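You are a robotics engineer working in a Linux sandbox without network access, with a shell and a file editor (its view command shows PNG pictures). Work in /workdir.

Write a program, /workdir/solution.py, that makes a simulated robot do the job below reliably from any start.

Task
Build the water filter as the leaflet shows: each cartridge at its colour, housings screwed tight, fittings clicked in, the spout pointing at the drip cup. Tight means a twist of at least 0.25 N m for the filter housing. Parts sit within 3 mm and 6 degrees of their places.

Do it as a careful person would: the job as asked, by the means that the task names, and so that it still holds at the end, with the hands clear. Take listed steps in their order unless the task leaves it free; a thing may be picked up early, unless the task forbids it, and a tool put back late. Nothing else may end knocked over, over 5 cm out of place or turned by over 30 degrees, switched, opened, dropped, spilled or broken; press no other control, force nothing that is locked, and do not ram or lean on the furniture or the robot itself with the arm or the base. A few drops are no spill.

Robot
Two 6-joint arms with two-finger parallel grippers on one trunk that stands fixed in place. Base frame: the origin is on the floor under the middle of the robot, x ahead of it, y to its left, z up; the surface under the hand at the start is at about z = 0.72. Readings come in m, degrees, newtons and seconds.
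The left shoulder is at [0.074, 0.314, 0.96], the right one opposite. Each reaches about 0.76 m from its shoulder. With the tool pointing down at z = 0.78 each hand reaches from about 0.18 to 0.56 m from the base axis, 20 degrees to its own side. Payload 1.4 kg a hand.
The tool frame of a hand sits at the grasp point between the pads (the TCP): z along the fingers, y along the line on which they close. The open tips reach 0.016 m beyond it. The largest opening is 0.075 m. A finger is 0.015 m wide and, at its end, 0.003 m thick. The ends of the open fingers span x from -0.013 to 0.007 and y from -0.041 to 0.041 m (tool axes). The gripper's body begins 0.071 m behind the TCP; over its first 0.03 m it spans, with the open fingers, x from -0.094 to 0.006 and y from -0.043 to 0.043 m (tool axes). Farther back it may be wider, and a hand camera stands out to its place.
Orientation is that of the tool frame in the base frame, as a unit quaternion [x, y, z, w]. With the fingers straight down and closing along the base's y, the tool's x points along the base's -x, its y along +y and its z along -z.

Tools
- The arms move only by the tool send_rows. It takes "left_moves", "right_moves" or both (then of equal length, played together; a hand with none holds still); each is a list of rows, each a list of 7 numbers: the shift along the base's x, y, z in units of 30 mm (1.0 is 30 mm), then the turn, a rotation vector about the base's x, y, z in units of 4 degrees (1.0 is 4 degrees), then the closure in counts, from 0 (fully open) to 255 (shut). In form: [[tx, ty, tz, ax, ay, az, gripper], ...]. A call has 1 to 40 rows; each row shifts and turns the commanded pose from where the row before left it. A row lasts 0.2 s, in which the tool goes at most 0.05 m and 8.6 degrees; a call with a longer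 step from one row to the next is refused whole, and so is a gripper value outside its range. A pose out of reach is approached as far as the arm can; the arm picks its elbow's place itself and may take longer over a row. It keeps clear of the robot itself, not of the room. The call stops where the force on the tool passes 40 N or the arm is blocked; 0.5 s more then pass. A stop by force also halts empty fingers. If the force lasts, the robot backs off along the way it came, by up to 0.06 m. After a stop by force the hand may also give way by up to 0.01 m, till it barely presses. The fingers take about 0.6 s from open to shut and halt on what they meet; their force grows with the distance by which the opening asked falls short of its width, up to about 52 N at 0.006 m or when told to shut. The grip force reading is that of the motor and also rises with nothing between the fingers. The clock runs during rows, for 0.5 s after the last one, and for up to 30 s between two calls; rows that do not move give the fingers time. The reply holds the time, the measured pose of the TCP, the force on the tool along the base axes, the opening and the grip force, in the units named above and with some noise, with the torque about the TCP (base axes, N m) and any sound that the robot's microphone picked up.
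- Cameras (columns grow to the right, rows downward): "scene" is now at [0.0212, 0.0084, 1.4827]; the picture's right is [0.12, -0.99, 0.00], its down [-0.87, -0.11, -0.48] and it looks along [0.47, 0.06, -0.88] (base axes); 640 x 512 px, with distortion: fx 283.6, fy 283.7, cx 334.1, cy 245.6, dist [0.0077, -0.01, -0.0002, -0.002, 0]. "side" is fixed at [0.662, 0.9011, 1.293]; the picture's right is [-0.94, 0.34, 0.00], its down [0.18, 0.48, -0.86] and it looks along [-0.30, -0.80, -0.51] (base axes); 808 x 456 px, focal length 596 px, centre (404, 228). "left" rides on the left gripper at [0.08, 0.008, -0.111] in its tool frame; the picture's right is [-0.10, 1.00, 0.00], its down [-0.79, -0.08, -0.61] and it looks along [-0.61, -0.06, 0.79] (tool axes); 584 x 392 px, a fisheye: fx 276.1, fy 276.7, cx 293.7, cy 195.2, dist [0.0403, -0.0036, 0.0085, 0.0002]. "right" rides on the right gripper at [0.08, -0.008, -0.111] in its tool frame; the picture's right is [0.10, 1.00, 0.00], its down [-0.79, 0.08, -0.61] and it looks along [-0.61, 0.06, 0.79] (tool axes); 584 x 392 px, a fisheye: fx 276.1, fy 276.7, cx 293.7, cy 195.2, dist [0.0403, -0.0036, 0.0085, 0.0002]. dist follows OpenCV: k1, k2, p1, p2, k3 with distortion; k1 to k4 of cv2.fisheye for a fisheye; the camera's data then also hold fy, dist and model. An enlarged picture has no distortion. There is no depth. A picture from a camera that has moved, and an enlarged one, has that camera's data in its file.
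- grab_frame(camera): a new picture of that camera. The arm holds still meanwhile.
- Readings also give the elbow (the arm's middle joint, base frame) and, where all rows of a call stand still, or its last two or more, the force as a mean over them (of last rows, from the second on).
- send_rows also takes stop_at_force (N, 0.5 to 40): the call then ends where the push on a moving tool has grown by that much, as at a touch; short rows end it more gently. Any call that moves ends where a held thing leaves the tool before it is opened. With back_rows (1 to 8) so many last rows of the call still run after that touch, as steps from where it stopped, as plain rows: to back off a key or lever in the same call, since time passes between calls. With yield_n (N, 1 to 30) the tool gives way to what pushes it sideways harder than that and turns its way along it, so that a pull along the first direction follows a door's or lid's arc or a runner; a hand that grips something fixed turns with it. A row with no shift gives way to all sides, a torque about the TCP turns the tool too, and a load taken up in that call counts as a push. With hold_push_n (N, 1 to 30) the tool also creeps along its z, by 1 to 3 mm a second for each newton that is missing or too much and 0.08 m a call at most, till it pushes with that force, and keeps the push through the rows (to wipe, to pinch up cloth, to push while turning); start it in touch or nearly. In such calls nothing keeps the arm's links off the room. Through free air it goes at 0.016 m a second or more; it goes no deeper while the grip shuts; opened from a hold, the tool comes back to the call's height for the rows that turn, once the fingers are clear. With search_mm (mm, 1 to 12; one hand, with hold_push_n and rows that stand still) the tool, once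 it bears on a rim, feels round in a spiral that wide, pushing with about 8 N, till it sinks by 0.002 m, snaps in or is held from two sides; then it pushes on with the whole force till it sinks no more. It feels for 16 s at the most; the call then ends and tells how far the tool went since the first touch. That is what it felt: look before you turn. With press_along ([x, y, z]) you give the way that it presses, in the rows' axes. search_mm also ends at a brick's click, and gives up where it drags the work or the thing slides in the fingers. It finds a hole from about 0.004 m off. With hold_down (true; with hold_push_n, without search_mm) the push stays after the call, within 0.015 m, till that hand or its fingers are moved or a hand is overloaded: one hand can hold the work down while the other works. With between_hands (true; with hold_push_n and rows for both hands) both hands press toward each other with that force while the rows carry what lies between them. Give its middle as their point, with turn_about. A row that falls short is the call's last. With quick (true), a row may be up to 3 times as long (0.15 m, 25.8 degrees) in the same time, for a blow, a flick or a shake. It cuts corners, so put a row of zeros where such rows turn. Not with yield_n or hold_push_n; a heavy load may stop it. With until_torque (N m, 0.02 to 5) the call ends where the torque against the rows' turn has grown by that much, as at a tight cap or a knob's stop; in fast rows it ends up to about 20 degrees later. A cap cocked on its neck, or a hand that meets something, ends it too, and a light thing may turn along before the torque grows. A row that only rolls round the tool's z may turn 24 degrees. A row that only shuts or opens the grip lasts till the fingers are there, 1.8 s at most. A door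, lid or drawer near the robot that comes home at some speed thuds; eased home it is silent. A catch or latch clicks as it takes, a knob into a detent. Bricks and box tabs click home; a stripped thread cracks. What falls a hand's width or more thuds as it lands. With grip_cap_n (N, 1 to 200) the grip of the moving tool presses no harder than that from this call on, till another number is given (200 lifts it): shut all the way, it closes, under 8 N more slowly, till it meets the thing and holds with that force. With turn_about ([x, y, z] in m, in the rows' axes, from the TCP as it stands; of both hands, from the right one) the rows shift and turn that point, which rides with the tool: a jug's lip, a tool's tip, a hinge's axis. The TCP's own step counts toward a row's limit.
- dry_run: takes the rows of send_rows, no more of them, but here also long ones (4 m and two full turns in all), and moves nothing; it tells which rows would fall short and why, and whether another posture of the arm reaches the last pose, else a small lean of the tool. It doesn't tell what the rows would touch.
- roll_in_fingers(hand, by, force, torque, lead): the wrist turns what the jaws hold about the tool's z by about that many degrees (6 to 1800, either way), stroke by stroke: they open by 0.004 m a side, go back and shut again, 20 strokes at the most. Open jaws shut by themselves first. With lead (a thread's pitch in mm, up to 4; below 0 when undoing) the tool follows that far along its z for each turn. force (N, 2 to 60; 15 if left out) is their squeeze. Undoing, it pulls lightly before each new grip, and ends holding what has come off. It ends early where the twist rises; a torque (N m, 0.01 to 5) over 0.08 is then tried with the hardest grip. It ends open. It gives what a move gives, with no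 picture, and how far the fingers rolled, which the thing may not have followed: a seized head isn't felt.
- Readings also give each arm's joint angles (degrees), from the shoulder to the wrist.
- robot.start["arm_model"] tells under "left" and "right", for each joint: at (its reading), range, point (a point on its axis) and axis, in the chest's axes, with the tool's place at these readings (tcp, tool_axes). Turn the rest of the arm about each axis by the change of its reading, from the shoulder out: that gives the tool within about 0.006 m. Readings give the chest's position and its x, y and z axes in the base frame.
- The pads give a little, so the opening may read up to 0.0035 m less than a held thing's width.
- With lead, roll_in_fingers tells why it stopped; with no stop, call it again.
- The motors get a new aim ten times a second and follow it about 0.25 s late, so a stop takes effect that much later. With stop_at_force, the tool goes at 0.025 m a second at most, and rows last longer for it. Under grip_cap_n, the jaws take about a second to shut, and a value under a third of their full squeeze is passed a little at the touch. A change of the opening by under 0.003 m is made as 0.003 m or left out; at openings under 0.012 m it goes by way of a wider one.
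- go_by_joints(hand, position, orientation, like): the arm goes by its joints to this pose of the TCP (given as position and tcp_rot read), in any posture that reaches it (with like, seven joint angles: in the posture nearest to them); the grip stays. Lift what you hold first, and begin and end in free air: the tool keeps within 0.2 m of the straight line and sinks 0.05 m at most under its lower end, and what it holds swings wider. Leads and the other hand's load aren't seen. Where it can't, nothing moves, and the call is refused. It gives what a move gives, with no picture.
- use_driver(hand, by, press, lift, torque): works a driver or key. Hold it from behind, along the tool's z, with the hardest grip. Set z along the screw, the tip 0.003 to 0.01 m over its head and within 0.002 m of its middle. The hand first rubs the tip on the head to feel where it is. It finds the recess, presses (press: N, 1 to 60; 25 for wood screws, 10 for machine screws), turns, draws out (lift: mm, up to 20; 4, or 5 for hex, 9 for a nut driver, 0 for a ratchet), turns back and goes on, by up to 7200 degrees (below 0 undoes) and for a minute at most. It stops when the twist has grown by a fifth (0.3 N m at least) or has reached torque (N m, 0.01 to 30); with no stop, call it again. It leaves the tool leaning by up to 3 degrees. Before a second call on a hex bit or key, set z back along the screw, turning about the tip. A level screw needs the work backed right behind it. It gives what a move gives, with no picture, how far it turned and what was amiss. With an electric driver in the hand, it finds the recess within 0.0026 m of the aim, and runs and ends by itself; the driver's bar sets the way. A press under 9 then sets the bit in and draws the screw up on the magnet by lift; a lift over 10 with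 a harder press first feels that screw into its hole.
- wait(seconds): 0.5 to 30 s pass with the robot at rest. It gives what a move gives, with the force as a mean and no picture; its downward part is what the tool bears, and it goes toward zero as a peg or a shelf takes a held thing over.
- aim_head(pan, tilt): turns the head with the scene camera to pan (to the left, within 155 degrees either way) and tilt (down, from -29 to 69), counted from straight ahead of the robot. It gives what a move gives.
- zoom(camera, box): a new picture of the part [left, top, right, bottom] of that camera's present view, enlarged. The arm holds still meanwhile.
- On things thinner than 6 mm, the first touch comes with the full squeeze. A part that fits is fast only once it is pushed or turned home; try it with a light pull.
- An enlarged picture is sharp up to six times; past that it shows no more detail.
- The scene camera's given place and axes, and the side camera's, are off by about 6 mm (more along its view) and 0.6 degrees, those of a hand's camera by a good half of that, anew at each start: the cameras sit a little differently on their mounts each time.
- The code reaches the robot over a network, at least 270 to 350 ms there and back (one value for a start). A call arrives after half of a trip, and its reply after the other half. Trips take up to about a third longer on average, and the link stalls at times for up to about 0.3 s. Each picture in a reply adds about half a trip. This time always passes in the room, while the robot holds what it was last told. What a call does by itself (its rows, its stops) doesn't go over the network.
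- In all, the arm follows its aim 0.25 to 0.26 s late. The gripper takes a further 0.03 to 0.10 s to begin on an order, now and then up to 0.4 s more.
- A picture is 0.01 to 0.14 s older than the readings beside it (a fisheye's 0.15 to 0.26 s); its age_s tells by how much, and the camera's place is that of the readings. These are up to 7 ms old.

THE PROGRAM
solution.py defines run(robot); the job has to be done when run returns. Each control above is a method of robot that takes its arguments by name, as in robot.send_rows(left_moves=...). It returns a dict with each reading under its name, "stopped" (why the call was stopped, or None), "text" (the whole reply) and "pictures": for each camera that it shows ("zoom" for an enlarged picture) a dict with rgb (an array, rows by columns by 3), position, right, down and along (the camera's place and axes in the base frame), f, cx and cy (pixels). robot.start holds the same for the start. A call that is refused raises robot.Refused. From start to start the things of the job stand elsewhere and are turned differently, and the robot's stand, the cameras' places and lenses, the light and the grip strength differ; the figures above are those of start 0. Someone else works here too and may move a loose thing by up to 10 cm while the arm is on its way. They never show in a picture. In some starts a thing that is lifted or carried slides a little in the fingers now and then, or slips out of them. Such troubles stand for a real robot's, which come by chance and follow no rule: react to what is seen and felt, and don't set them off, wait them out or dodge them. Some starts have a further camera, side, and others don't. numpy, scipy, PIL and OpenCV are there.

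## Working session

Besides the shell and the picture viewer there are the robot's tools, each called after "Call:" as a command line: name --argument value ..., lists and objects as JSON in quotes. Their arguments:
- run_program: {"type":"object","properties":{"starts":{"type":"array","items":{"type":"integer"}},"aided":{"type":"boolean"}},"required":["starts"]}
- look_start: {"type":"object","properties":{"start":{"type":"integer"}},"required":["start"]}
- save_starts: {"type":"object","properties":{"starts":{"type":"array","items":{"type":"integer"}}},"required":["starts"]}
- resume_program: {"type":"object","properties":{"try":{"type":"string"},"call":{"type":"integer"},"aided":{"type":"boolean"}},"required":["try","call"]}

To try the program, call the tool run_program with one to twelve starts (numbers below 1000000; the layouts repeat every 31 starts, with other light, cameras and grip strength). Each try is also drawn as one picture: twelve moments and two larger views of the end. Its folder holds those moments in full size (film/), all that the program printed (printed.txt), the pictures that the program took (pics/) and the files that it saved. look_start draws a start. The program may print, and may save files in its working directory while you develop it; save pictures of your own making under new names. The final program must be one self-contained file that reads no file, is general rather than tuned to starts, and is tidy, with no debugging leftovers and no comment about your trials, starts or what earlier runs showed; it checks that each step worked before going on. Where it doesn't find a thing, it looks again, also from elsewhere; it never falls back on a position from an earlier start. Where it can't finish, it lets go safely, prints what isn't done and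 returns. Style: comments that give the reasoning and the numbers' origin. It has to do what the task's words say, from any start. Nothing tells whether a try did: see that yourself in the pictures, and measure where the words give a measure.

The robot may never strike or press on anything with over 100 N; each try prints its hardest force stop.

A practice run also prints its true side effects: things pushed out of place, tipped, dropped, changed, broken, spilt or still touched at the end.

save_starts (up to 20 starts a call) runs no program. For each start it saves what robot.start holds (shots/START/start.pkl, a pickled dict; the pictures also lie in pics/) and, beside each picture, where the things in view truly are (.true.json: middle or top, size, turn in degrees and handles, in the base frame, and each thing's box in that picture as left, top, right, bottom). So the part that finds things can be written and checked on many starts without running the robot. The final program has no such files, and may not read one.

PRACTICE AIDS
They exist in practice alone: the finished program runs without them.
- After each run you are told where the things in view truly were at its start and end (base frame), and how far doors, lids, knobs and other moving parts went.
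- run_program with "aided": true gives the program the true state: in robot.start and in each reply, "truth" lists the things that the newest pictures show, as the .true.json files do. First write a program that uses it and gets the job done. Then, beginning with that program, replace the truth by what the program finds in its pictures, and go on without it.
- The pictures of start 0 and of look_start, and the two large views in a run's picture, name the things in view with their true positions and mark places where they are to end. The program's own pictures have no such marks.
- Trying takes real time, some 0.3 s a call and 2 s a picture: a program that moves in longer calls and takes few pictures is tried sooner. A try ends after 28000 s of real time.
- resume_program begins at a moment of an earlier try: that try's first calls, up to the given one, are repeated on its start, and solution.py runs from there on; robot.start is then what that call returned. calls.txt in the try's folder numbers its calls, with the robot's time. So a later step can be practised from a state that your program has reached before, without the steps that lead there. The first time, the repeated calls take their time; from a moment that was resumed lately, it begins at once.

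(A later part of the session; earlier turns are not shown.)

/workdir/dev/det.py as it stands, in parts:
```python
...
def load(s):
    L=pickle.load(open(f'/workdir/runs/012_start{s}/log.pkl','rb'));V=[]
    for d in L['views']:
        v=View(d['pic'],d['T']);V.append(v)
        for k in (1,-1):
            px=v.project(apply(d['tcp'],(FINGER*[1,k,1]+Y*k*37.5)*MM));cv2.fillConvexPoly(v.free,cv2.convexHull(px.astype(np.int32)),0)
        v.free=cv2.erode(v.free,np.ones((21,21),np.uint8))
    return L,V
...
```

Call:
run_program --starts '[5,6,7,8,10,14,17,18,40,42,43,50]'

```text
start 5: the program ran to its end; ended at 1945 s after 806 calls; force stops 0; side effects: none; picture: runs/035_start5/film.png
truly, at the start (base frame, m): water filter base middle [0.46, 0.01, 0.75], turned -90.0 degrees; seal ring middle [0.329, 0.106, 0.734], turned -93.0 degrees; sediment cartridge middle [0.426, 0.222, 0.777], turned 94.0 degrees; spacer disc middle [0.274, -0.305, 0.725], turned 110.0 degrees; seal ring middle [0.324, 0.018, 0.734], turned -93.0 degrees; carbon cartridge middle [0.499, 0.2, 0.777], turned 163.0 degrees; spacer disc middle [0.438, -0.182, 0.725], turned -57.0 degrees; seal ring middle [0.319, -0.07, 0.734], turned -93.0 degrees; ceramic cartridge middle [0.636, 0.279, 0.777], turned -122.0 degrees; spacer disc middle [0.541, -0.198, 0.725], turned -84.0 degrees; drip cup middle [0.303, -0.179, 0.73], turned -92.0 degrees; drip grid middle [0.28, 0.233, 0.733], turned -120.0 degrees; filter housing middle [0.322, 0.329, 0.748], turned 5.0 degrees; filter housing middle [0.531, 0.407, 0.748], turned -175.0 degrees; filter housing middle [0.511, 0.325, 0.785], turned -84.0 degrees; inlet nipple middle [0.375, -0.159, 0.73], turned 47.0 degrees
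truly, at the end (base frame, m): water filter base middle [0.455, 0.007, 0.75], turned -88.0 degrees; seal ring middle [0.484, 0.009, 0.758], turned 167.0 degrees; sediment cartridge middle [0.482, 0.096, 0.813], turned 57.0 degrees; spacer disc middle [0.481, 0.096, 0.866], turned -139.0 degrees; seal ring middle [0.482, 0.096, 0.758], turned 140.0 degrees; carbon cartridge middle [0.484, 0.008, 0.813], turned 125.0 degrees; spacer disc middle [0.488, -0.079, 0.866], turned 103.0 degrees; seal ring middle [0.488, -0.08, 0.758], turned -171.0 degrees; ceramic cartridge middle [0.488, -0.08, 0.813], turned -120.0 degrees; spacer disc middle [0.485, 0.008, 0.866], turned -16.0 degrees; drip cup middle [0.404, 0.041, 0.744], turned -88.0 degrees; drip grid middle [0.404, 0.041, 0.751], turned 92.0 degrees; filter housing middle [0.488, -0.08, 0.825], turned -172.0 degrees; filter housing middle [0.481, 0.096, 0.825], turned 124.0 degrees; filter housing middle [0.485, 0.008, 0.825], turned -67.0 degrees; inlet nipple middle [0.4, 0.117, 0.764], turned -140.0 degrees
The water filter is built.
calls 806 troubles 2

start 6: the program ran to its end; ended at 1823 s after 744 calls; force stops 0; side effects: none; picture: runs/035_start6/film.png
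truly, at the start (base frame, m): water filter base middle [0.398, 0.049, 0.75], turned -98.0 degrees; seal ring middle [0.221, 0.15, 0.734], turned -88.0 degrees; sediment cartridge middle [0.424, 0.245, 0.777], turned 0.0 degrees; spacer disc middle [0.375, -0.359, 0.725], turned 13.0 degrees; seal ring middle [0.224, 0.062, 0.734], turned -88.0 degrees; carbon cartridge middle [0.419, 0.305, 0.777], turned -7.0 degrees; spacer disc middle [0.328, -0.146, 0.725], turned -11.0 degrees; seal ring middle [0.228, -0.026, 0.734], turned -88.0 degrees; ceramic cartridge middle [0.614, 0.318, 0.777], turned 10.0 degrees; spacer disc middle [0.496, -0.147, 0.725], turned -88.0 degrees; drip cup middle [0.248, -0.151, 0.73], turned -98.0 degrees; drip grid middle [0.229, 0.34, 0.733], turned -24.0 degrees; filter housing middle [0.249, 0.466, 0.748], turned 101.0 degrees; filter housing middle [0.387, 0.417, 0.748], turned -163.0 degrees; filter housing middle [0.549, 0.428, 0.748], turned -140.0 degrees; inlet nipple middle [0.579, -0.193, 0.73], turned -70.0 degrees
truly, at the end (base frame, m): water filter base middle [0.398, 0.05, 0.75], turned -97.0 degrees; seal ring middle [0.416, -0.04, 0.758], turned -31.0 degrees; sediment cartridge middle [0.438, 0.134, 0.813], turned -45.0 degrees; spacer disc middle [0.428, 0.047, 0.866], turned 55.0 degrees; seal ring middle [0.439, 0.133, 0.758], turned 140.0 degrees; carbon cartridge middle [0.428, 0.046, 0.813], turned -5.0 degrees; spacer disc middle [0.438, 0.134, 0.866], turned 12.0 degrees; seal ring middle [0.427, 0.046, 0.758], turned 53.0 degrees; ceramic cartridge middle [0.417, -0.041, 0.813], turned 3.0 degrees; spacer disc middle [0.417, -0.041, 0.866], turned 127.0 degrees; drip cup middle [0.353, 0.093, 0.744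], turned -97.0 degrees; drip grid middle [0.354, 0.093, 0.751], turned -97.0 degrees; filter housing middle [0.416, -0.041, 0.825], turned -171.0 degrees; filter housing middle [0.428, 0.046, 0.825], turned 160.0 degrees; filter housing middle [0.439, 0.134, 0.825], turned 97.0 degrees; inlet nipple middle [0.362, 0.167, 0.764], turned -125.0 degrees
The water filter is built.
calls 744 troubles 6

start 7: the program ran to its end; ended at 1838 s after 796 calls; force stops 0; side effects: none; picture: runs/035_start7/film.png
truly, at the start (base frame, m): water filter base middle [0.438, 0.061, 0.75], turned -87.0 degrees; seal ring middle [0.22, 0.202, 0.734], turned -87.0 degrees; sediment cartridge middle [0.31, 0.214, 0.777], turned -169.0 degrees; spacer disc middle [0.291, -0.358, 0.725], turned 42.0 degrees; seal ring middle [0.224, 0.114, 0.734], turned -87.0 degrees; carbon cartridge middle [0.516, 0.326, 0.777], turned 42.0 degrees; spacer disc middle [0.59, -0.244, 0.725], turned 11.0 degrees; seal ring middle [0.229, 0.026, 0.734], turned -87.0 degrees; ceramic cartridge middle [0.473, 0.259, 0.777], turned -66.0 degrees; spacer disc middle [0.473, -0.128, 0.725], turned -18.0 degrees; drip cup middle [0.215, -0.098, 0.73], turned -96.0 degrees; drip grid middle [0.469, 0.407, 0.733], turned 148.0 degrees; filter housing middle [0.268, 0.372, 0.748], turned -111.0 degrees; filter housing middle [0.377, 0.358, 0.785], turned -92.0 degrees; filter housing middle [0.599, 0.384, 0.748], turned 84.0 degrees; inlet nipple middle [0.446, -0.164, 0.73], turned -68.0 degrees
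truly, at the end (base frame, m): water filter base middle [0.438, 0.061, 0.75], turned -87.0 degrees; seal ring middle [0.462, 0.15, 0.758], turned -154.0 degrees; sediment cartridge middle [0.463, 0.15, 0.813], turned 124.0 degrees; spacer disc middle [0.473, -0.025, 0.866], turned 161.0 degrees; seal ring middle [0.468, 0.062, 0.758], turned 141.0 degrees; carbon cartridge middle [0.468, 0.062, 0.813], turned 14.0 degrees; spacer disc middle [0.462, 0.15, 0.866], turned 7.0 degrees; seal ring middle [0.472, -0.026, 0.758], turned 56.0 degrees; ceramic cartridge middle [0.473, -0.026, 0.813], turned -164.0 degrees; spacer disc middle [0.467, 0.062, 0.866], turned -82.0 degrees; drip cup middle [0.386, 0.095, 0.744], turned -87.0 degrees; drip grid middle [0.387, 0.095, 0.751], turned 93.0 degrees; filter housing middle [0.473, -0.026, 0.825], turned 175.0 degrees; filter housing middle [0.468, 0.062, 0.825], turned -67.0 degrees; filter housing middle [0.463, 0.15, 0.825], turned 117.0 degrees; inlet nipple middle [0.381, 0.17, 0.764], turned -39.0 degrees
The water filter is built.
calls 796 troubles 0

start 8: the program ran to its end; ended at 1885 s after 775 calls; force stops 0; side effects: none; picture: runs/035_start8/film.png
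truly, at the start (base frame, m): water filter base middle [0.436, 0.059, 0.75], turned -88.0 degrees; seal ring middle [0.268, 0.142, 0.734], turned -88.0 degrees; sediment cartridge middle [0.36, 0.269, 0.777], turned -107.0 degrees; spacer disc middle [0.382, -0.148, 0.725], turned -72.0 degrees; seal ring middle [0.271, 0.054, 0.734], turned -88.0 degrees; carbon cartridge middle [0.429, 0.239, 0.777], turned -93.0 degrees; spacer disc middle [0.304, -0.27, 0.725], turned 22.0 degrees; seal ring middle [0.274, -0.034, 0.734], turned -88.0 degrees; ceramic cartridge middle [0.511, 0.26, 0.777], turned -93.0 degrees; spacer disc middle [0.434, -0.341, 0.725], turned 92.0 degrees; drip cup middle [0.27, -0.133, 0.73], turned -79.0 degrees; drip grid middle [0.277, 0.326, 0.733], turned 176.0 degrees; filter housing middle [0.298, 0.434, 0.748], turned 124.0 degrees; filter housing middle [0.432, 0.404, 0.748], turned -94.0 degrees; filter housing middle [0.547, 0.396, 0.748], turned 69.0 degrees; inlet nipple middle [0.332, -0.034, 0.73], turned 157.0 degrees
truly, at the end (base frame, m): water filter base middle [0.435, 0.059, 0.75], turned -88.0 degrees; seal ring middle [0.461, 0.148, 0.758], turned 153.0 degrees; sediment cartridge middle [0.463, 0.148, 0.813], turned -175.0 degrees; spacer disc middle [0.467, -0.028, 0.866], turned -6.0 degrees; seal ring middle [0.468, -0.027, 0.758], turned 43.0 degrees; carbon cartridge middle [0.465, 0.06, 0.813], turned -131.0 degrees; spacer disc middle [0.465, 0.059, 0.866], turned 137.0 degrees; seal ring middle [0.464, 0.06, 0.758], turned 139.0 degrees; ceramic cartridge middle [0.467, -0.028, 0.813], turned -51.0 degrees; spacer disc middle [0.462, 0.148, 0.866], turned 131.0 degrees; drip cup middle [0.384, 0.095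, 0.744], turned -88.0 degrees; drip grid middle [0.385, 0.094, 0.751], turned 92.0 degrees; filter housing middle [0.467, -0.028, 0.825], turned 166.0 degrees; filter housing middle [0.465, 0.06, 0.825], turned 177.0 degrees; filter housing middle [0.462, 0.148, 0.825], turned 123.0 degrees; inlet nipple middle [0.382, 0.17, 0.764], turned 88.0 degrees
Stopped: no grip serves
Not done: knob, spout
calls 775 troubles 10

start 10: the program ran to its end; ended at 1706 s after 719 calls; force stops 0; side effects: none; picture: runs/035_start10/film.png
truly, at the start (base frame, m): water filter base middle [0.46, 0.01, 0.75], turned -90.0 degrees; seal ring middle [0.288, 0.086, 0.734], turned -96.0 degrees; sediment cartridge middle [0.36, 0.228, 0.777], turned 16.0 degrees; spacer disc middle [0.341, -0.182, 0.725], turned -143.0 degrees; seal ring middle [0.279, -0.001, 0.734], turned -96.0 degrees; carbon cartridge middle [0.463, 0.304, 0.777], turned -5.0 degrees; spacer disc middle [0.489, -0.208, 0.725], turned -26.0 degrees; seal ring middle [0.27, -0.089, 0.734], turned -96.0 degrees; ceramic cartridge middle [0.493, 0.203, 0.777], turned 56.0 degrees; spacer disc middle [0.626, -0.248, 0.725], turned -91.0 degrees; drip cup middle [0.264, -0.235, 0.73], turned -86.0 degrees; drip grid middle [0.269, 0.382, 0.733], turned 174.0 degrees; filter housing middle [0.265, 0.256, 0.785], turned -84.0 degrees; filter housing middle [0.409, 0.392, 0.748], turned 168.0 degrees; filter housing middle [0.604, 0.347, 0.748], turned 166.0 degrees; inlet nipple middle [0.589, -0.335, 0.73], turned 109.0 degrees
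truly, at the end (base frame, m): water filter base middle [0.459, 0.01, 0.75], turned -90.0 degrees; seal ring middle [0.49, 0.098, 0.758], turned 153.0 degrees; sediment cartridge middle [0.49, 0.097, 0.813], turned -43.0 degrees; spacer disc middle [0.49, 0.098, 0.866], turned -84.0 degrees; seal ring middle [0.489, 0.009, 0.758], turned 43.0 degrees; carbon cartridge middle [0.489, 0.01, 0.813], turned -45.0 degrees; spacer disc middle [0.489, 0.01, 0.866], turned 62.0 degrees; seal ring middle [0.488, -0.079, 0.758], turned -160.0 degrees; ceramic cartridge middle [0.489, -0.079, 0.813], turned 6.0 degrees; spacer disc middle [0.488, -0.079, 0.866], turned -119.0 degrees; drip cup middle [0.41, 0.047, 0.744], turned -90.0 degrees; drip grid middle [0.409, 0.047, 0.751], turned 90.0 degrees; filter housing middle [0.489, -0.079, 0.825], turned -170.0 degrees; filter housing middle [0.489, 0.009, 0.825], turned 168.0 degrees; filter housing middle [0.49, 0.097, 0.825], turned 129.0 degrees; inlet nipple middle [0.41, 0.122, 0.764], turned -173.0 degrees
The water filter is built.
calls 719 troubles 2

start 14: the program ran to its end; ended at 1896 s after 792 calls; force stops 0; side effects: none; picture: runs/035_start14/film.png
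truly, at the start (base frame, m): water filter base middle [0.419, 0.07, 0.75], turned -93.0 degrees; seal ring middle [0.263, 0.152, 0.734], turned -89.0 degrees; sediment cartridge middle [0.279, 0.241, 0.777], turned -175.0 degrees; spacer disc middle [0.344, -0.345, 0.725], turned -50.0 degrees; seal ring middle [0.264, 0.064, 0.734], turned -89.0 degrees; carbon cartridge middle [0.341, 0.279, 0.777], turned -73.0 degrees; spacer disc middle [0.529, -0.249, 0.725], turned -142.0 degrees; seal ring middle [0.266, -0.024, 0.734], turned -89.0 degrees; ceramic cartridge middle [0.469, 0.254, 0.777], turned 18.0 degrees; spacer disc middle [0.338, -0.13, 0.725], turned -103.0 degrees; drip cup middle [0.225, -0.121, 0.73], turned -86.0 degrees; drip grid middle [0.225, 0.353, 0.733], turned -77.0 degrees; filter housing middle [0.321, 0.357, 0.785], turned -80.0 degrees; filter housing middle [0.438, 0.385, 0.748], turned 45.0 degrees; filter housing middle [0.652, 0.349, 0.748], turned -154.0 degrees; inlet nipple middle [0.249, -0.228, 0.73], turned 152.0 degrees
truly, at the end (base frame, m): water filter base middle [0.418, 0.071, 0.75], turned -93.0 degrees; seal ring middle [0.448, 0.069, 0.758], turned 148.0 degrees; sediment cartridge middle [0.452, 0.157, 0.813], turned 112.0 degrees; spacer disc middle [0.448, 0.069, 0.866], turned 34.0 degrees; seal ring middle [0.453, 0.157, 0.758], turned 147.0 degrees; carbon cartridge middle [0.448, 0.069, 0.813], turned -167.0 degrees; spacer disc middle [0.452, 0.157, 0.866], turned -48.0 degrees; seal ring middle [0.443, -0.019, 0.758], turned -152.0 degrees; ceramic cartridge middle [0.443, -0.019, 0.813], turned -85.0 degrees; spacer disc middle [0.443, -0.018, 0.866], turned -48.0 degrees; drip cup middle [0.371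, 0.109, 0.744], turned -93.0 degrees; drip grid middle [0.371, 0.109, 0.751], turned 87.0 degrees; filter housing middle [0.448, 0.069, 0.825], turned -39.0 degrees; filter housing middle [0.443, -0.019, 0.825], turned 170.0 degrees; filter housing middle [0.453, 0.157, 0.825], turned 101.0 degrees; inlet nipple middle [0.374, 0.185, 0.764], turned 125.0 degrees
The water filter is built.
calls 792 troubles 3

start 17: the program ran to its end; ended at 1157 s after 998 calls; force stops 0; side effects: none; picture: runs/035_start17/film.png
truly, at the start (base frame, m): water filter base middle [0.484, -0.049, 0.75], turned -95.0 degrees; seal ring middle [0.318, 0.08, 0.734], turned -97.0 degrees; sediment cartridge middle [0.372, 0.195, 0.777], turned 25.0 degrees; spacer disc middle [0.3, -0.276, 0.725], turned -115.0 degrees; seal ring middle [0.307, -0.007, 0.734], turned -97.0 degrees; carbon cartridge middle [0.558, 0.163, 0.777], turned 176.0 degrees; spacer disc middle [0.499, -0.378, 0.725], turned -89.0 degrees; seal ring middle [0.296, -0.095, 0.734], turned -97.0 degrees; ceramic cartridge middle [0.458, 0.201, 0.777], turned -162.0 degrees; spacer disc middle [0.28, -0.388, 0.725], turned 99.0 degrees; drip cup middle [0.283, -0.19, 0.73], turned -90.0 degrees; drip grid middle [0.289, 0.19, 0.733], turned -97.0 degrees; filter housing middle [0.33, 0.363, 0.748], turned 58.0 degrees; filter housing middle [0.452, 0.35, 0.785], turned -104.0 degrees; filter housing middle [0.648, 0.356, 0.748], turned 142.0 degrees; inlet nipple middle [0.294, -0.268, 0.74], turned 178.0 degrees
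truly, at the end (base frame, m): water filter base middle [0.484, -0.049, 0.75], turned -95.0 degrees; seal ring middle [0.318, 0.08, 0.734], turned -97.0 degrees; sediment cartridge middle [0.372, 0.195, 0.777], turned 25.0 degrees; spacer disc middle [0.3, -0.276, 0.725], turned -115.0 degrees; seal ring middle [0.307, -0.007, 0.734], turned -97.0 degrees; carbon cartridge middle [0.558, 0.163, 0.777], turned 176.0 degrees; spacer disc middle [0.499, -0.378, 0.725], turned -89.0 degrees; seal ring middle [0.296, -0.095, 0.734], turned -97.0 degrees; ceramic cartridge middle [0.458, 0.201, 0.777], turned -162.0 degrees; spacer disc middle [0.28, -0.388, 0.725], turned 99.0 degrees; drip cup middle [0.283, -0.19, 0.73], turned -90.0 degrees; drip grid middle [0.289, 0.19, 0.733], turned -97.0 degrees; filter housing middle [0.33, 0.363, 0.748], turned 58.0 degrees; filter housing middle [0.452, 0.35, 0.785], turned -104.0 degrees; filter housing middle [0.648, 0.356, 0.748], turned 142.0 degrees; inlet nipple middle [0.294, -0.268, 0.74], turned 178.0 degrees
Stopped: not found: inlet nipple
Not done: seal ring, seal ring, seal ring, sediment cartridge, carbon cartridge, ceramic cartridge, spacer disc, spacer disc, spacer disc, housing, housing, housing, drip cup, drip grid, knob, inlet nipple, spout
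calls 998 troubles 9

start 18: the program ran to its end; ended at 1702 s after 741 calls; force stops 0; side effects: none; picture: runs/035_start18/film.png
truly, at the start (base frame, m): water filter base middle [0.427, 0.036, 0.75], turned -87.0 degrees; seal ring middle [0.287, 0.095, 0.734], turned -92.0 degrees; sediment cartridge middle [0.352, 0.247, 0.777], turned -60.0 degrees; spacer disc middle [0.373, -0.378, 0.725], turned 53.0 degrees; seal ring middle [0.284, 0.007, 0.734], turned -92.0 degrees; carbon cartridge middle [0.472, 0.233, 0.777], turned -83.0 degrees; spacer disc middle [0.415, -0.172, 0.725], turned -83.0 degrees; seal ring middle [0.282, -0.081, 0.734], turned -92.0 degrees; ceramic cartridge middle [0.544, 0.246, 0.777], turned -135.0 degrees; spacer disc middle [0.525, -0.21, 0.725], turned -23.0 degrees; drip cup middle [0.306, -0.199, 0.73], turned 156.0 degrees; drip grid middle [0.265, 0.235, 0.733], turned -100.0 degrees; filter housing middle [0.31, 0.366, 0.748], turned 28.0 degrees; filter housing middle [0.443, 0.305, 0.785], turned -90.0 degrees; filter housing middle [0.476, 0.389, 0.748], turned 124.0 degrees; inlet nipple middle [0.501, -0.35, 0.73], turned 95.0 degrees
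truly, at the end (base frame, m): water filter base middle [0.427, 0.037, 0.75], turned -87.0 degrees; seal ring middle [0.452, 0.126, 0.758], turned 140.0 degrees; sediment cartridge middle [0.453, 0.126, 0.813], turned -126.0 degrees; spacer disc middle [0.453, 0.126, 0.866], turned 95.0 degrees; seal ring middle [0.457, 0.038, 0.758], turned -50.0 degrees; carbon cartridge middle [0.457, 0.038, 0.813], turned 179.0 degrees; spacer disc middle [0.461, -0.049, 0.866], turned -74.0 degrees; seal ring middle [0.461, -0.05, 0.758], turned -146.0 degrees; ceramic cartridge middle [0.461, -0.05, 0.813], turned -73.0 degrees; spacer disc middle [0.457, 0.038, 0.866], turned -82.0 degrees; drip cup middle [0.376, 0.07, 0.744], turned -87.0 degrees; drip grid middle [0.377, 0.07, 0.751], turned -87.0 degrees; filter housing middle [0.461, -0.05, 0.825], turned 177.0 degrees; filter housing middle [0.457, 0.038, 0.825], turned -66.0 degrees; filter housing middle [0.453, 0.126, 0.825], turned 115.0 degrees; inlet nipple middle [0.372, 0.146, 0.764], turned -117.0 degrees
The water filter is built.
calls 741 troubles 0

start 40: the program ran to its end; ended at 2615 s after 1145 calls; force stops 1, the hardest at 40 N; side effects: none; picture: runs/035_start40/film.png
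truly, at the start (base frame, m): water filter base middle [0.461, -0.053, 0.75], turned 90.0 degrees; seal ring middle [0.291, 0.042, 0.734], turned -87.0 degrees; sediment cartridge middle [0.265, 0.234, 0.777], turned -89.0 degrees; spacer disc middle [0.313, -0.474, 0.725], turned -103.0 degrees; seal ring middle [0.295, -0.046, 0.734], turned -87.0 degrees; carbon cartridge middle [0.47, 0.143, 0.777], turned -89.0 degrees; spacer disc middle [0.551, -0.469, 0.725], turned 85.0 degrees; seal ring middle [0.3, -0.133, 0.734], turned -87.0 degrees; ceramic cartridge middle [0.541, 0.19, 0.777], turned -67.0 degrees; spacer disc middle [0.683, -0.35, 0.725], turned 134.0 degrees; drip cup middle [0.267, -0.249, 0.73], turned -83.0 degrees; drip grid middle [0.298, 0.159, 0.733], turned -163.0 degrees; filter housing middle [0.298, 0.361, 0.748], turned 80.0 degrees; filter housing middle [0.415, 0.228, 0.785], turned -58.0 degrees; filter housing middle [0.577, 0.299, 0.748], turned -155.0 degrees; inlet nipple middle [0.358, -0.495, 0.73], turned -9.0 degrees
truly, at the end (base frame, m): water filter base middle [0.461, -0.053, 0.75], turned 90.0 degrees; seal ring middle [0.431, -0.052, 0.758], turned 132.0 degrees; sediment cartridge middle [0.431, -0.141, 0.813], turned -119.0 degrees; spacer disc middle [0.432, -0.141, 0.866], turned 28.0 degrees; seal ring middle [0.431, 0.035, 0.758], turned -146.0 degrees; carbon cartridge middle [0.432, -0.053, 0.813], turned -179.0 degrees; spacer disc middle [0.432, -0.052, 0.866], turned 124.0 degrees; seal ring middle [0.431, -0.141, 0.758], turned 10.0 degrees; ceramic cartridge middle [0.432, 0.035, 0.813], turned -20.0 degrees; spacer disc middle [0.431, 0.035, 0.866], turned 151.0 degrees; drip cup middle [0.513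, -0.089, 0.744], turned -90.0 degrees; drip grid middle [0.513, -0.089, 0.751], turned -90.0 degrees; filter housing middle [0.432, 0.035, 0.825], turned -81.0 degrees; filter housing middle [0.431, -0.141, 0.825], turned -68.0 degrees; filter housing middle [0.431, -0.053, 0.825], turned 163.0 degrees; inlet nipple middle [0.511, -0.165, 0.764], turned -4.0 degrees
The water filter is built.
calls 1145 troubles 16

start 42: the program ran to its end; ended at 462 s after 215 calls; force stops 0; side effects: none; picture: runs/035_start42/film.png
truly, at the start (base frame, m): water filter base middle [0.463, 0.017, 0.75], turned -90.0 degrees; seal ring middle [0.321, 0.141, 0.734], turned -99.0 degrees; sediment cartridge middle [0.394, 0.23, 0.777], turned -38.0 degrees; spacer disc middle [0.405, -0.195, 0.725], turned -79.0 degrees; seal ring middle [0.306, 0.054, 0.734], turned -99.0 degrees; carbon cartridge middle [0.514, 0.249, 0.777], turned 21.0 degrees; spacer disc middle [0.508, -0.215, 0.725], turned -167.0 degrees; seal ring middle [0.292, -0.033, 0.734], turned -99.0 degrees; ceramic cartridge middle [0.584, 0.264, 0.777], turned 152.0 degrees; spacer disc middle [0.561, -0.304, 0.725], turned 168.0 degrees; drip cup middle [0.307, -0.162, 0.73], turned -92.0 degrees; drip grid middle [0.305, 0.255, 0.733], turned 178.0 degrees; filter housing middle [0.334, 0.381, 0.748], turned -158.0 degrees; filter housing middle [0.479, 0.38, 0.748], turned -130.0 degrees; filter housing middle [0.628, 0.362, 0.748], turned -40.0 degrees; inlet nipple middle [0.517, -0.303, 0.732], turned -120.0 degrees
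truly, at the end (base frame, m): water filter base middle [0.463, 0.017, 0.75], turned -90.0 degrees; seal ring middle [0.492, 0.106, 0.758], turned 153.0 degrees; sediment cartridge middle [0.394, 0.23, 0.777], turned -38.0 degrees; spacer disc middle [0.405, -0.195, 0.725], turned -79.0 degrees; seal ring middle [0.493, 0.018, 0.768], turned 150.0 degrees; carbon cartridge middle [0.514, 0.249, 0.777], turned 21.0 degrees; spacer disc middle [0.508, -0.215, 0.725], turned -167.0 degrees; seal ring middle [0.492, -0.071, 0.758], turned -139.0 degrees; ceramic cartridge middle [0.584, 0.264, 0.777], turned 152.0 degrees; spacer disc middle [0.561, -0.304, 0.725], turned 168.0 degrees; drip cup middle [0.307, -0.162, 0.73], turned -92.0 degrees; drip grid middle [0.305, 0.255, 0.733], turned 178.0 degrees; filter housing middle [0.334, 0.381, 0.748], turned -158.0 degrees; filter housing middle [0.479, 0.38, 0.748], turned -130.0 degrees; filter housing middle [0.628, 0.362, 0.748], turned -40.0 degrees; inlet nipple middle [0.517, -0.303, 0.732], turned -120.0 degrees
Stopped: it does not sit as it should
Not done: seal ring, sediment cartridge, carbon cartridge, ceramic cartridge, spacer disc, spacer disc, spacer disc, housing, housing, housing, drip cup, drip grid, knob, inlet nipple, spout
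calls 215 troubles 9

start 43: the program ran to its end; ended at 2067 s after 864 calls; force stops 0; side effects: none; picture: runs/035_start43/film.png
truly, at the start (base frame, m): water filter base middle [0.487, -0.012, 0.75], turned 92.0 degrees; seal ring middle [0.282, 0.09, 0.734], turned -93.0 degrees; sediment cartridge middle [0.354, 0.269, 0.777], turned 175.0 degrees; spacer disc middle [0.358, -0.035, 0.725], turned -81.0 degrees; seal ring middle [0.277, 0.003, 0.734], turned -93.0 degrees; carbon cartridge middle [0.376, 0.194, 0.777], turned -165.0 degrees; spacer disc middle [0.656, -0.336, 0.725], turned 103.0 degrees; seal ring middle [0.272, -0.085, 0.734], turned -93.0 degrees; ceramic cartridge middle [0.48, 0.184, 0.777], turned -3.0 degrees; spacer disc middle [0.47, -0.223, 0.725], turned 120.0 degrees; drip cup middle [0.324, -0.189, 0.73], turned 173.0 degrees; drip grid middle [0.277, 0.205, 0.733], turned -121.0 degrees; filter housing middle [0.302, 0.391, 0.748], turned 99.0 degrees; filter housing middle [0.443, 0.305, 0.785], turned -90.0 degrees; filter housing middle [0.535, 0.308, 0.748], turned 11.0 degrees; inlet nipple middle [0.452, -0.38, 0.73], turned 158.0 degrees
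truly, at the end (base frame, m): water filter base middle [0.485, -0.01, 0.75], turned 93.0 degrees; seal ring middle [0.455, -0.011, 0.758], turned -148.0 degrees; sediment cartridge middle [0.46, -0.099, 0.813], turned 108.0 degrees; spacer disc middle [0.45, 0.077, 0.866], turned -33.0 degrees; seal ring middle [0.459, -0.1, 0.758], turned -160.0 degrees; carbon cartridge middle [0.455, -0.011, 0.813], turned 117.0 degrees; spacer disc middle [0.459, -0.099, 0.866], turned 132.0 degrees; seal ring middle [0.451, 0.077, 0.758], turned -165.0 degrees; ceramic cartridge middle [0.451, 0.077, 0.813], turned -21.0 degrees; spacer disc middle [0.455, -0.011, 0.866], turned -163.0 degrees; drip cup middle [0.538, -0.045, 0.744], turned -87.0 degrees; drip grid middle [0.539, -0.044, 0.751], turned -88.0 degrees; filter housing middle [0.451, 0.077, 0.825], turned 164.0 degrees; filter housing middle [0.455, -0.011, 0.825], turned -123.0 degrees; filter housing middle [0.459, -0.099, 0.825], turned 159.0 degrees; inlet nipple middle [0.54, -0.119, 0.764], turned -106.0 degrees
Stopped: it can't be put there with this grip
Stopped: it can't be put there with this grip
Not done: spout
calls 864 troubles 24

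start 50: the program ran to its end; ended at 1756 s after 760 calls; force stops 0; side effects: none; picture: runs/035_start50/film.png
truly, at the start (base frame, m): water filter base middle [0.439, 0.046, 0.75], turned -93.0 degrees; seal ring middle [0.282, 0.108, 0.734], turned -84.0 degrees; sediment cartridge middle [0.337, 0.242, 0.777], turned 95.0 degrees; spacer disc middle [0.241, -0.296, 0.725], turned 151.0 degrees; seal ring middle [0.291, 0.02, 0.734], turned -84.0 degrees; carbon cartridge middle [0.393, 0.26, 0.777], turned -90.0 degrees; spacer disc middle [0.358, -0.161, 0.725], turned -110.0 degrees; seal ring middle [0.299, -0.067, 0.734], turned -84.0 degrees; ceramic cartridge middle [0.49, 0.25, 0.777], turned 163.0 degrees; spacer disc middle [0.548, -0.283, 0.725], turned 48.0 degrees; drip cup middle [0.22, -0.167, 0.73], turned 35.0 degrees; drip grid middle [0.206, 0.324, 0.733], turned -13.0 degrees; filter housing middle [0.304, 0.324, 0.748], turned 65.0 degrees; filter housing middle [0.4, 0.325, 0.785], turned -89.0 degrees; filter housing middle [0.595, 0.371, 0.748], turned -50.0 degrees; inlet nipple middle [0.186, 0.004, 0.73], turned -127.0 degrees
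truly, at the end (base frame, m): water filter base middle [0.439, 0.046, 0.75], turned -93.0 degrees; seal ring middle [0.473, 0.133, 0.758], turned 165.0 degrees; sediment cartridge middle [0.473, 0.132, 0.813], turned 62.0 degrees; spacer disc middle [0.463, -0.044, 0.866], turned -74.0 degrees; seal ring middle [0.464, -0.043, 0.758], turned 39.0 degrees; carbon cartridge middle [0.469, 0.045, 0.813], turned -153.0 degrees; spacer disc middle [0.468, 0.044, 0.866], turned -26.0 degrees; seal ring middle [0.468, 0.044, 0.758], turned -143.0 degrees; ceramic cartridge middle [0.464, -0.043, 0.813], turned 79.0 degrees; spacer disc middle [0.473, 0.133, 0.866], turned 60.0 degrees; drip cup middle [0.391, 0.086, 0.744], turned -93.0 degrees; drip grid middle [0.392, 0.086, 0.751], turned 87.0 degrees; filter housing middle [0.469, 0.045, 0.825], turned 171.0 degrees; filter housing middle [0.464, -0.043, 0.825], turned -170.0 degrees; filter housing middle [0.474, 0.133, 0.825], turned 101.0 degrees; inlet nipple middle [0.395, 0.161, 0.764], turned 146.0 degrees
The water filter is built.
calls 760 troubles 3
```

```bash
cd /workdir; for s in 5 6 8 10 14 40 42 43 50; do echo "== $s"; awk '/CHECKPOINT/{c=$4" "$5" "$6} /TROUBLE/{print $1,c,":",substr($0,index($0,"TROUBLE")+16,50)}' runs/035_start$s/notes.txt | awk '{k=$0; sub(/^#[0-9]+ /,"",k); if(k==p){printf " +%s",$1}else{printf "\n%s",$0}; p=k}'; echo; done | grep -v '^$'
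```

```text
== 5
#682 install inlet nipple : it does not click in
#723 install knob 112 : it is not where it was
== 6
#529 install drip cup : the pose is out of reach +#531 +#535 +#538 +#542
#595 install drip grid : stopped in row 5 (left hand): the held thing left 
== 8
#97 install seal ring : it does not sit as it should
#722 install knob 112 : it does not click in +#765
#767 install knob 112 : it can't be put there with this grip
#774 install knob 112 : no grip serves +#774 +#774 +#774 +#774 +#774
== 10
#660 install knob 112 : something is in the way +#664
== 14
#567 install drip cup : no free way +#568
#628 install drip grid : it does not sit as it should
== 40
#90 install seal ring : stopped in row 3 (right hand): the held thing left
#164 install seal ring : the pose is out of reach
#238 install seal ring : it is not seen in the fingers +#252
#376 install spacer disc : it is not where it was
#538 install housing 0 : something is in the way +#553 +#568 +#583 +#598 +#613
#628 install housing 0 : stopped in row 11 (left hand): the force on the to
#713 install housing 0 : it is not seen in the fingers
#849 install drip grid : something is in the way
#1024 install spout 45 : it does not click in +#1083
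== 42
#135 install seal ring : stopped in row 6 (right hand): the held thing left
#159 install seal ring : it does not sit as it should +#166 +#173 +#182 +#189 +#199 +#206 +#214
== 43
#123 install seal ring : it does not sit as it should +#131 +#160 +#170
#323 install housing -88 : seen from close by, that grip has no room
#676 install drip grid : it does not sit as it should
#842 install spout 45 : it does not go in
#844 install spout 45 : it can't be put there with this grip +#845 +#846 +#847 +#848 +#849 +#850 +#851
#852 <lambda> cpu 136 :  it can't be put there with this grip +#853 +#854 +#855 +#856 +#857 +#858 +#859 +#860
== 50
#164 install carbon cartridge : no grip serves where it lies
#568 install drip grid : it is not where it was +#578
```

View /workdir/runs/035_start7/film.png

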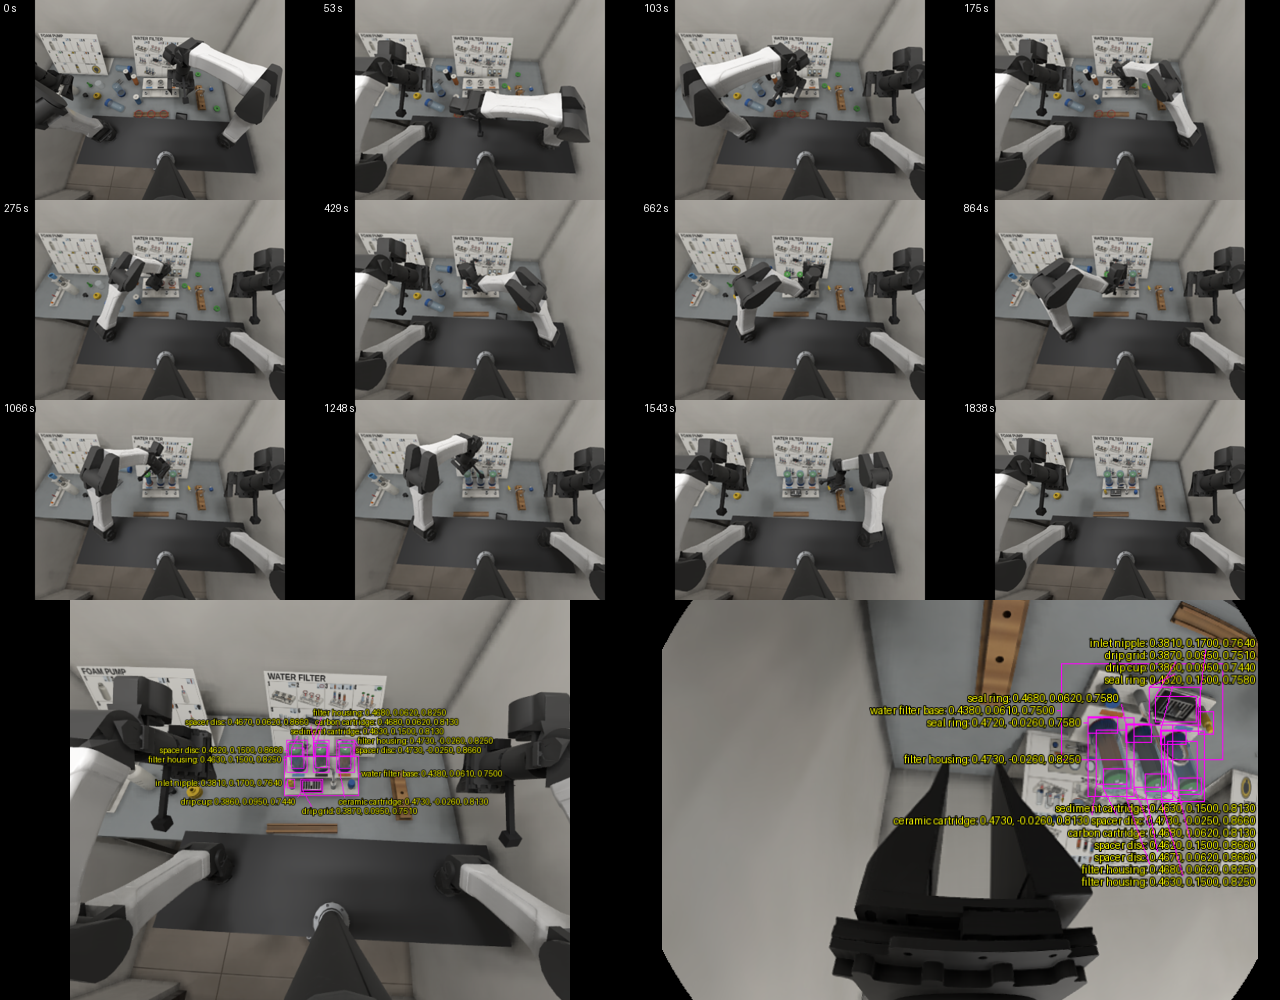

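```bash
cd /workdir && ls shots | wc -l; cat dev/lay.py; python3 - <<'E'
import json,glob
for s in range(31):
    seen={}
    for f in glob.glob(f'shots/{s}/pics/*.true.json'):
        d=json.load(open(f))
        for t in (d if isinstance(d,list) else d.get('things',d)):
            c=t.get('centre') or t.get('middle')
            seen[(t['name'],tuple(c))]=t
    odd=[]
    for (n,c),t in seen.items():
        z=c[2];ok={'base':[.75],'ring':[.734],'cartridge':[.777],'disc':[.725],'cup':[.73],'grid':[.733],'housing':[.748,.785],'nipple':[.73]}
        k=[k for k in ok if k in n]
        if not k or min(abs(z-v) for v in ok[k[0]])>.0012: odd.append((n,c))
    b=[t for (n,c),t in seen.items() if 'base' in n]
    print(s,len(seen),[ (b[0].get('turn_deg') or b[0].get('turn'))] if b else '',odd)
E
```

```text
31
import json,glob
def layout(s):
    T={}
    for f in glob.glob(f'/workdir/shots/{s}/pics/*.true.json'):
        for t in json.load(open(f))['things']:
            T[(t['name'],tuple(t['centre']))]=t
    return list(T.values())
if __name__=='__main__':
    import collections,numpy as np
    A=collections.defaultdict(list)
    for s in range(31):
        L=layout(s)
        for t in L: A[t['name']].append(t['centre']+[t['yaw'],t['tilt']]+t['size'])
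        b=[t for t in L if 'base' in t['name']][0]
        print(s,len(L),'base',b['centre'][:2],b['yaw'],'| H',[(t['centre'][0],t['centre'][1],int(t['yaw']) if t['tilt']>30 else 'up') for t in L if 'housing' in t['name']],'| N',[(t['centre'][0],t['centre'][1],t['yaw'],t['tilt']) for t in L if 'nipple' in t['name']])
    np.set_printoptions(precision=3,suppress=True,linewidth=200)
    for k,v in A.items():
        v=np.array(v); print(k,len(v),v.min(0),v.max(0))
0 16 [None] []
1 16 [None] []
2 16 [None] []
3 16 [None] []
4 16 [None] []
5 16 [None] []
6 16 [None] []
7 16 [None] []
8 16 [None] []
9 16 [None] []
10 16 [None] []
11 16 [None] [('inlet nipple', (0.517, -0.303, 0.732))]
12 16 [None] []
13 16 [None] []
14 16 [None] []
15 16 [None] []
16 16 [None] []
17 16 [None] [('inlet nipple', (0.294, -0.268, 0.74))]
18 16 [None] []
19 16 [None] []
20 16 [None] []
21 16 [None] []
22 16 [None] []
23 16 [None] []
24 16 [None] []
25 16 [None] []
26 16 [None] []
27 16 [None] []
28 16 [None] []
29 16 [None] []
30 16 [None] []
```

```bash
cd /workdir && cat src/g_find.py; cat dev/fits.py dev/sheet.py
```

```text
from f_world import *

# ----------------------------------------------------------------------------------------------
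# Finding things in pictures: patches of colour suggest poses, and edges confirm them
# ----------------------------------------------------------------------------------------------
# Hue (the angle of log R/G and log B/G, taken against the table's grey) and its tolerance.
HUES = {NAVY: (136, 35), CLAY: (-45, 20), RUBBER: (-5, 18), LEAF: (-132, 30), BRASS: (-80, 14)}
FOUND, SURE = 0.55, 0.88    # scores from which a thing counts as found, and no better pose is sought


def colour_map(view, spared=None):
    """For each pixel, one bit for each colour that it may have. A thing may fill a close picture, so
    its pixels can be spared when the table's grey is taken."""
    if view.colours is None:
        log, plain = cv2.GaussianBlur(view.log, (0, 0), 1), view.free.copy()
        if spared is not None:
            cv2.fillConvexPoly(plain, cv2.convexHull(spared.astype(np.int32)), 0)
        pixels = np.mgrid[4:view.size[0]:8, 4:view.size[1]:8].reshape(2, -1).T
        x, y, _ = view.at_height(pixels, TABLE).T
        on_table = (x > 0.2) & (x < 0.6) & (y > -0.45) & (y < 0.6) & (plain[pixels[:, 1], pixels[:, 0]] > 0)
        log = log - np.median(log[tuple(pixels[on_table | (on_table.sum() < 200), ::-1].T)], 0)
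        red, blue, light = log[..., 0] - log[..., 1], log[..., 2] - log[..., 1], log.mean(2)
        hue, vivid = np.arctan2(blue, red), np.hypot(red, blue) > 0.22
        masks = {colour: vivid & (np.abs(wrap(hue - centre * DEG)) < tolerance * DEG)
                 for colour, (centre, tolerance) in HUES.items()}
        stripes = np.abs(light - cv2.GaussianBlur(light, (0, 0), 3))
        masks.update({WHITE: ~vivid & (light > 0), BLACK: ~vivid & (light < -0.5), GLASS: blue - red > 0.06,
                      BARS: cv2.blur(np.minimum(stripes, 0.15) * ~vivid, (21, 21)) > 0.05})
        view.colours = sum(mask.astype(np.uint16) << colour for colour, mask in masks.items()) * view.free
    return view.colours


def colour_match(view, shape, T):
    """The share of a shape's visible skin that has its colour in the picture: a geometric mean over its
    colours, so that one which is missing tells."""
    skin, eye = shape.skin, apply(inv(T), view.eye)
    skin = skin[((eye - skin[:, :3]) * skin[:, 3:6]).sum(1) > 0]
    skin = skin[~shape.hides(eye, skin[:, :3], -MM, glass=True)]
    points = apply(T, skin[:, :3])
    shown = view.shows(points)
    if not shown.any():
        return 1.0
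    u, v = view.project(points[shown]).round().astype(int).T
    colours, seen = skin[shown, 6].astype(int), colour_map(view, view.project(points))[v, u]
    shares = np.array([(seen[colours == c] >> c & 1).mean() for c in set(colours) - {METAL}])
    return max(0.0, float(np.exp(np.log(shares + 0.03).mean()) - 0.03)) if len(shares) else 1.0


def likeness(views, shape, T):
    """A quick measure of how well a pose suits the edges in some pictures, forgiving a few pixels."""
    outlines = [outline for outline in (Outline(view, shape, T, most=80) for view in views) if outline.count >= 8]
    steps = np.concatenate([outline.steps(outline.pixels[:, None], 2)[:, 0] for outline in outlines] + [np.zeros(5)])
    return float((steps / (steps + 2 * HALF_STEP)).mean())


def headings(kind, rest):
    """Turns about the vertical that look different, so close that no edge moves more than 10 mm."""
    upright = abs(rest[2, 2]) > 0.99
    if upright and kind.round:
        return np.zeros(1)
    period = 2 * np.pi / (len(kind.turns) if upright else 1)
    reach = np.ptp(apply(rest, kind.shape.corners)[:, :2], axis=0).max() * 0.7
    return np.linspace(0, period, max(12, int(period * reach / 0.010)), endpoint=False)


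def guesses(view, kind, known=(), levels=(0,)):
    """For each patch of a kind's colour and each of its rests, on the table or at some level (mm) above
    it, the poses that would explain the patch."""
    mask = (colour_map(view) >> kind.colour & 1).astype(np.uint8)
    for thing in known:
        points = apply(thing.T, thing.shape.skin[thing.shape.skin[:, 6] == kind.colour, :3])
        if len(points) and np.all((points - view.eye) @ view.T[:3, 2] > 0.03):
            hull = cv2.convexHull(view.project(points).astype(np.int32))
            cv2.polylines(cv2.fillConvexPoly(mask, hull, 0), [hull], True, 0, 5)
    mask = cv2.morphologyEx(cv2.morphologyEx(mask, cv2.MORPH_CLOSE, np.ones((5, 5))), cv2.MORPH_OPEN, np.ones((3, 3)))
    skin = kind.shape.skin[kind.shape.skin[:, 6] == kind.colour]
    for contour in cv2.findContours(mask, cv2.RETR_EXTERNAL, cv2.CHAIN_APPROX_SIMPLE)[0]:
        patch = cv2.moments(cv2.convexHull(contour))
        if patch["m00"] < 100:
            continue
        centre = np.array([patch["m10"], patch["m01"]]) / patch["m00"]
        for rest in [standing(level) @ rest for level in levels for rest in kind.rests]:
            middle = apply(rest, skin[:, :3]).mean(0)
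            place = view.at_height(centre, TABLE + middle[2])
            if not (0.12 < place[0] < 0.8 and -0.56 < place[1] < 0.62 and view.shows(place[None])[0]):
                continue
            group = []
            for R in spin(2, headings(kind, rest)):
                T = pose(R, place - R @ middle) @ rest
                area = cv2.contourArea(cv2.convexHull(view.project(apply(T, skin[:, :3])).astype(np.float32)))
                if 0.3 * area < patch["m00"] < 4 * area:
                    group.append(T)
            yield group


def rested(kind, T):
    """A pose set square on the table or the rack, unless it is too far from that to be a reading's error."""
    for rest in kind.rests:
        axis, centre = T[:3, 2], apply(T, kind.shape.centre)
        square = unit(axis * [1, 1, 0]) * norm(rest[:2, 2]) + Z * rest[2, 2]
        if axis @ square > np.cos(6 * DEG):
            level = turned(T, swing(axis, square), centre)
            for height in TABLE + rest[2, 3] + np.array([0, RACK_TOP]) * MM:
                if abs(height - level[2, 3]) < 5.5 * MM:
                    return shifted(level, Z * (height - level[2, 3]))
    return T


def about_centre(shape, T, shift, turn):
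    """Covariance of a pose whose shape may have shifted, and turned about its middle."""
    M = about(T[:3, 3], apply(T, shape.centre))
    return M @ spread(np.multiply(shift, MM), np.multiply(turn, DEG)) @ M.T


def confirm(views, shape, T, least=0.35, keep=0.6):
    """Fits a pose in every view that shows at least that share of it. Returns a score and the mean
    pose. Unknown things may stand in the way, so only the better views are kept."""
    cov, results = about_centre(shape, T, [3, 3, 1.5], [2, 2, 3]), []
    for view in views:
        found = refine(view, shape, T, T, cov)
        if found.share > least and found.count >= 15:
            results.append((found.support * colour_match(view, shape, found.T) ** 0.5, found))
    results = sorted(results, key=lambda result: -result[0])[:max(2, int(keep * len(results)))]
    if not results:
        return 0.0, T
    weights = [score ** 4 * inv(found.cov + cov / 9) + 1e-6 * np.eye(6) for score, found in results]
    nudge = np.linalg.solve(sum(weights), sum(w @ difference(found.T, T) for w, (_, found) in zip(weights, results)))
    return np.mean([score for score, _ in results]) - 0.1 / len(results) ** 2, nudged(T, nudge)


def best_of(view, shape, group, doubt=0.0):
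    """The best fit that starts from the likeliest poses of a group."""
    group = sorted(group, key=lambda T: -likeness([view], shape, T) - 0.5 * colour_match(view, shape, T))[:2]
    return max((fit(view, shape, T, about_centre(shape, T, [5, 5, 1], [1, 1, 8]) + doubt) for T in group),
               key=lambda found: found.support)


def cover(views, things):
    for view in views:
        view.covers = [(t.shape, t.T, 1.5 * MM) for t in things]


def find(views, kind, known, count=1, levels=(0,), tumbled=False):
    """Up to `count` things of a kind that the views show besides the known ones. A tumbled thing may
    lie on others at any slant."""
    cover(views, known)
    finds = []

    def taken(T, things):
        skin = kind.shape.skin
        points, patch = apply(T, skin[::3, :3]), skin[skin[:, 6] == kind.colour, :3].mean(0)
        return any(norm(t.centre - apply(T, kind.shape.centre)) < 15 * MM
                   or t.kind is kind and norm(apply(t.T, patch) - apply(T, patch)) < 15 * MM
                   or np.mean(t.shape.distance(apply(inv(t.T), points)) < -3 * MM) > 0.15 for t in things)

    def better_than(least):
        things = []
        for score, thing in sorted(finds, key=lambda f: -f[0]):
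            if score > least and not taken(thing.T, things):
                things.append(thing)
        return things[:count]

    for view in views:
        for group in filter(None, guesses(view, kind, known + better_than(SURE), levels)):
            sure = better_than(SURE)
            if len(sure) < count:
                found = best_of(view, kind.shape, group, about_centre(kind.shape, group[0], [4, 4, 7], 13) * tumbled)
                if found.support > 0.45 and not taken(found.T, known + sure):
                    score, T = confirm(views, kind.shape, found.T)
                    finds.append((score, Thing(kind, rested(kind, T))))
                    note("find", kind.name, score, finds[-1][1].centre, T[:3, 2])
    return better_than(FOUND)


def find_among(views, kind, known, group, least=0.35):
    """The thing near the one of some rough poses that suits all views best; None if none does."""
    cover(views, known)
    finds = []
    for T in sorted(group, key=lambda T: -likeness(views, kind.shape, T))[:8]:
        finds.append(confirm(views, kind.shape, confirm(views, kind.shape, T, least)[1], least, 1))
    score, T = max(finds, key=lambda f: f[0])
    note("among", kind.name, score, T[:3, 3], heading(T[:3, 0]) / DEG, [(round(float(s), 2), round(heading(T[:3, 0]) / DEG)) for s, T in finds])
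    return Thing(kind, rested(kind, T)) if score > FOUND else None
import sys,glob;sys.path[:0]=['/workdir/dev']
from sheet import *
run=sorted(glob.glob('/workdir/runs/'+sys.argv[1]+'*'))[0];fs=sorted(glob.glob(run+'/fits/*.jpg'))
sel=[f for f in fs if any(int(a.split('-')[0])<=int(f[-8:-4])<=int(a.split('-')[-1]) for a in sys.argv[4:])] if len(sys.argv)>4 else fs
sheet(sel,'/workdir/pics/s.png',int(sys.argv[2]),int(sys.argv[3]))
import sys,cv2,numpy as np,glob
def sheet(files,out,cols=3,w=640,label=True):
    ims=[]
    for f in files:
        im=cv2.imread(f) if isinstance(f,str) else f
        im=cv2.resize(im,(w,int(round(im.shape[0]*w/im.shape[1]))),interpolation=cv2.INTER_AREA if im.shape[1]>w else cv2.INTER_CUBIC)
        if isinstance(f,str) and label: cv2.putText(im,f.split('/')[-1][:-4],(5,18),0,.55,(0,255,255),1)
        ims.append(im)
    rows=[]
    for i in range(0,len(ims),cols):
        r=ims[i:i+cols];h=max(x.shape[0] for x in r)
        r=[np.vstack([x,np.zeros((h-x.shape[0],w,3),np.uint8)]) for x in r]+[np.zeros((h,w,3),np.uint8)]*(cols-len(r))
        rows.append(np.hstack(r))
    cv2.imwrite(out,np.vstack(rows))
if __name__=='__main__':
    run=glob.glob(f'/workdir/runs/{int(sys.argv[1]):03d}_*')[0] if sys.argv[1].isdigit() else '/workdir/runs/'+sys.argv[1]
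    fs=[]
    for a in sys.argv[4:]:
        lo,hi=(a.split('-')*2)[:2] if '-' not in a else a.split('-')
        for n in range(int(lo),int(hi)+1): fs+=sorted(glob.glob(f'{run}/pics/{n:03d}_*.png'))
    sheet(fs,'/workdir/pics/s.png',int(sys.argv[2]),int(sys.argv[3]))
```

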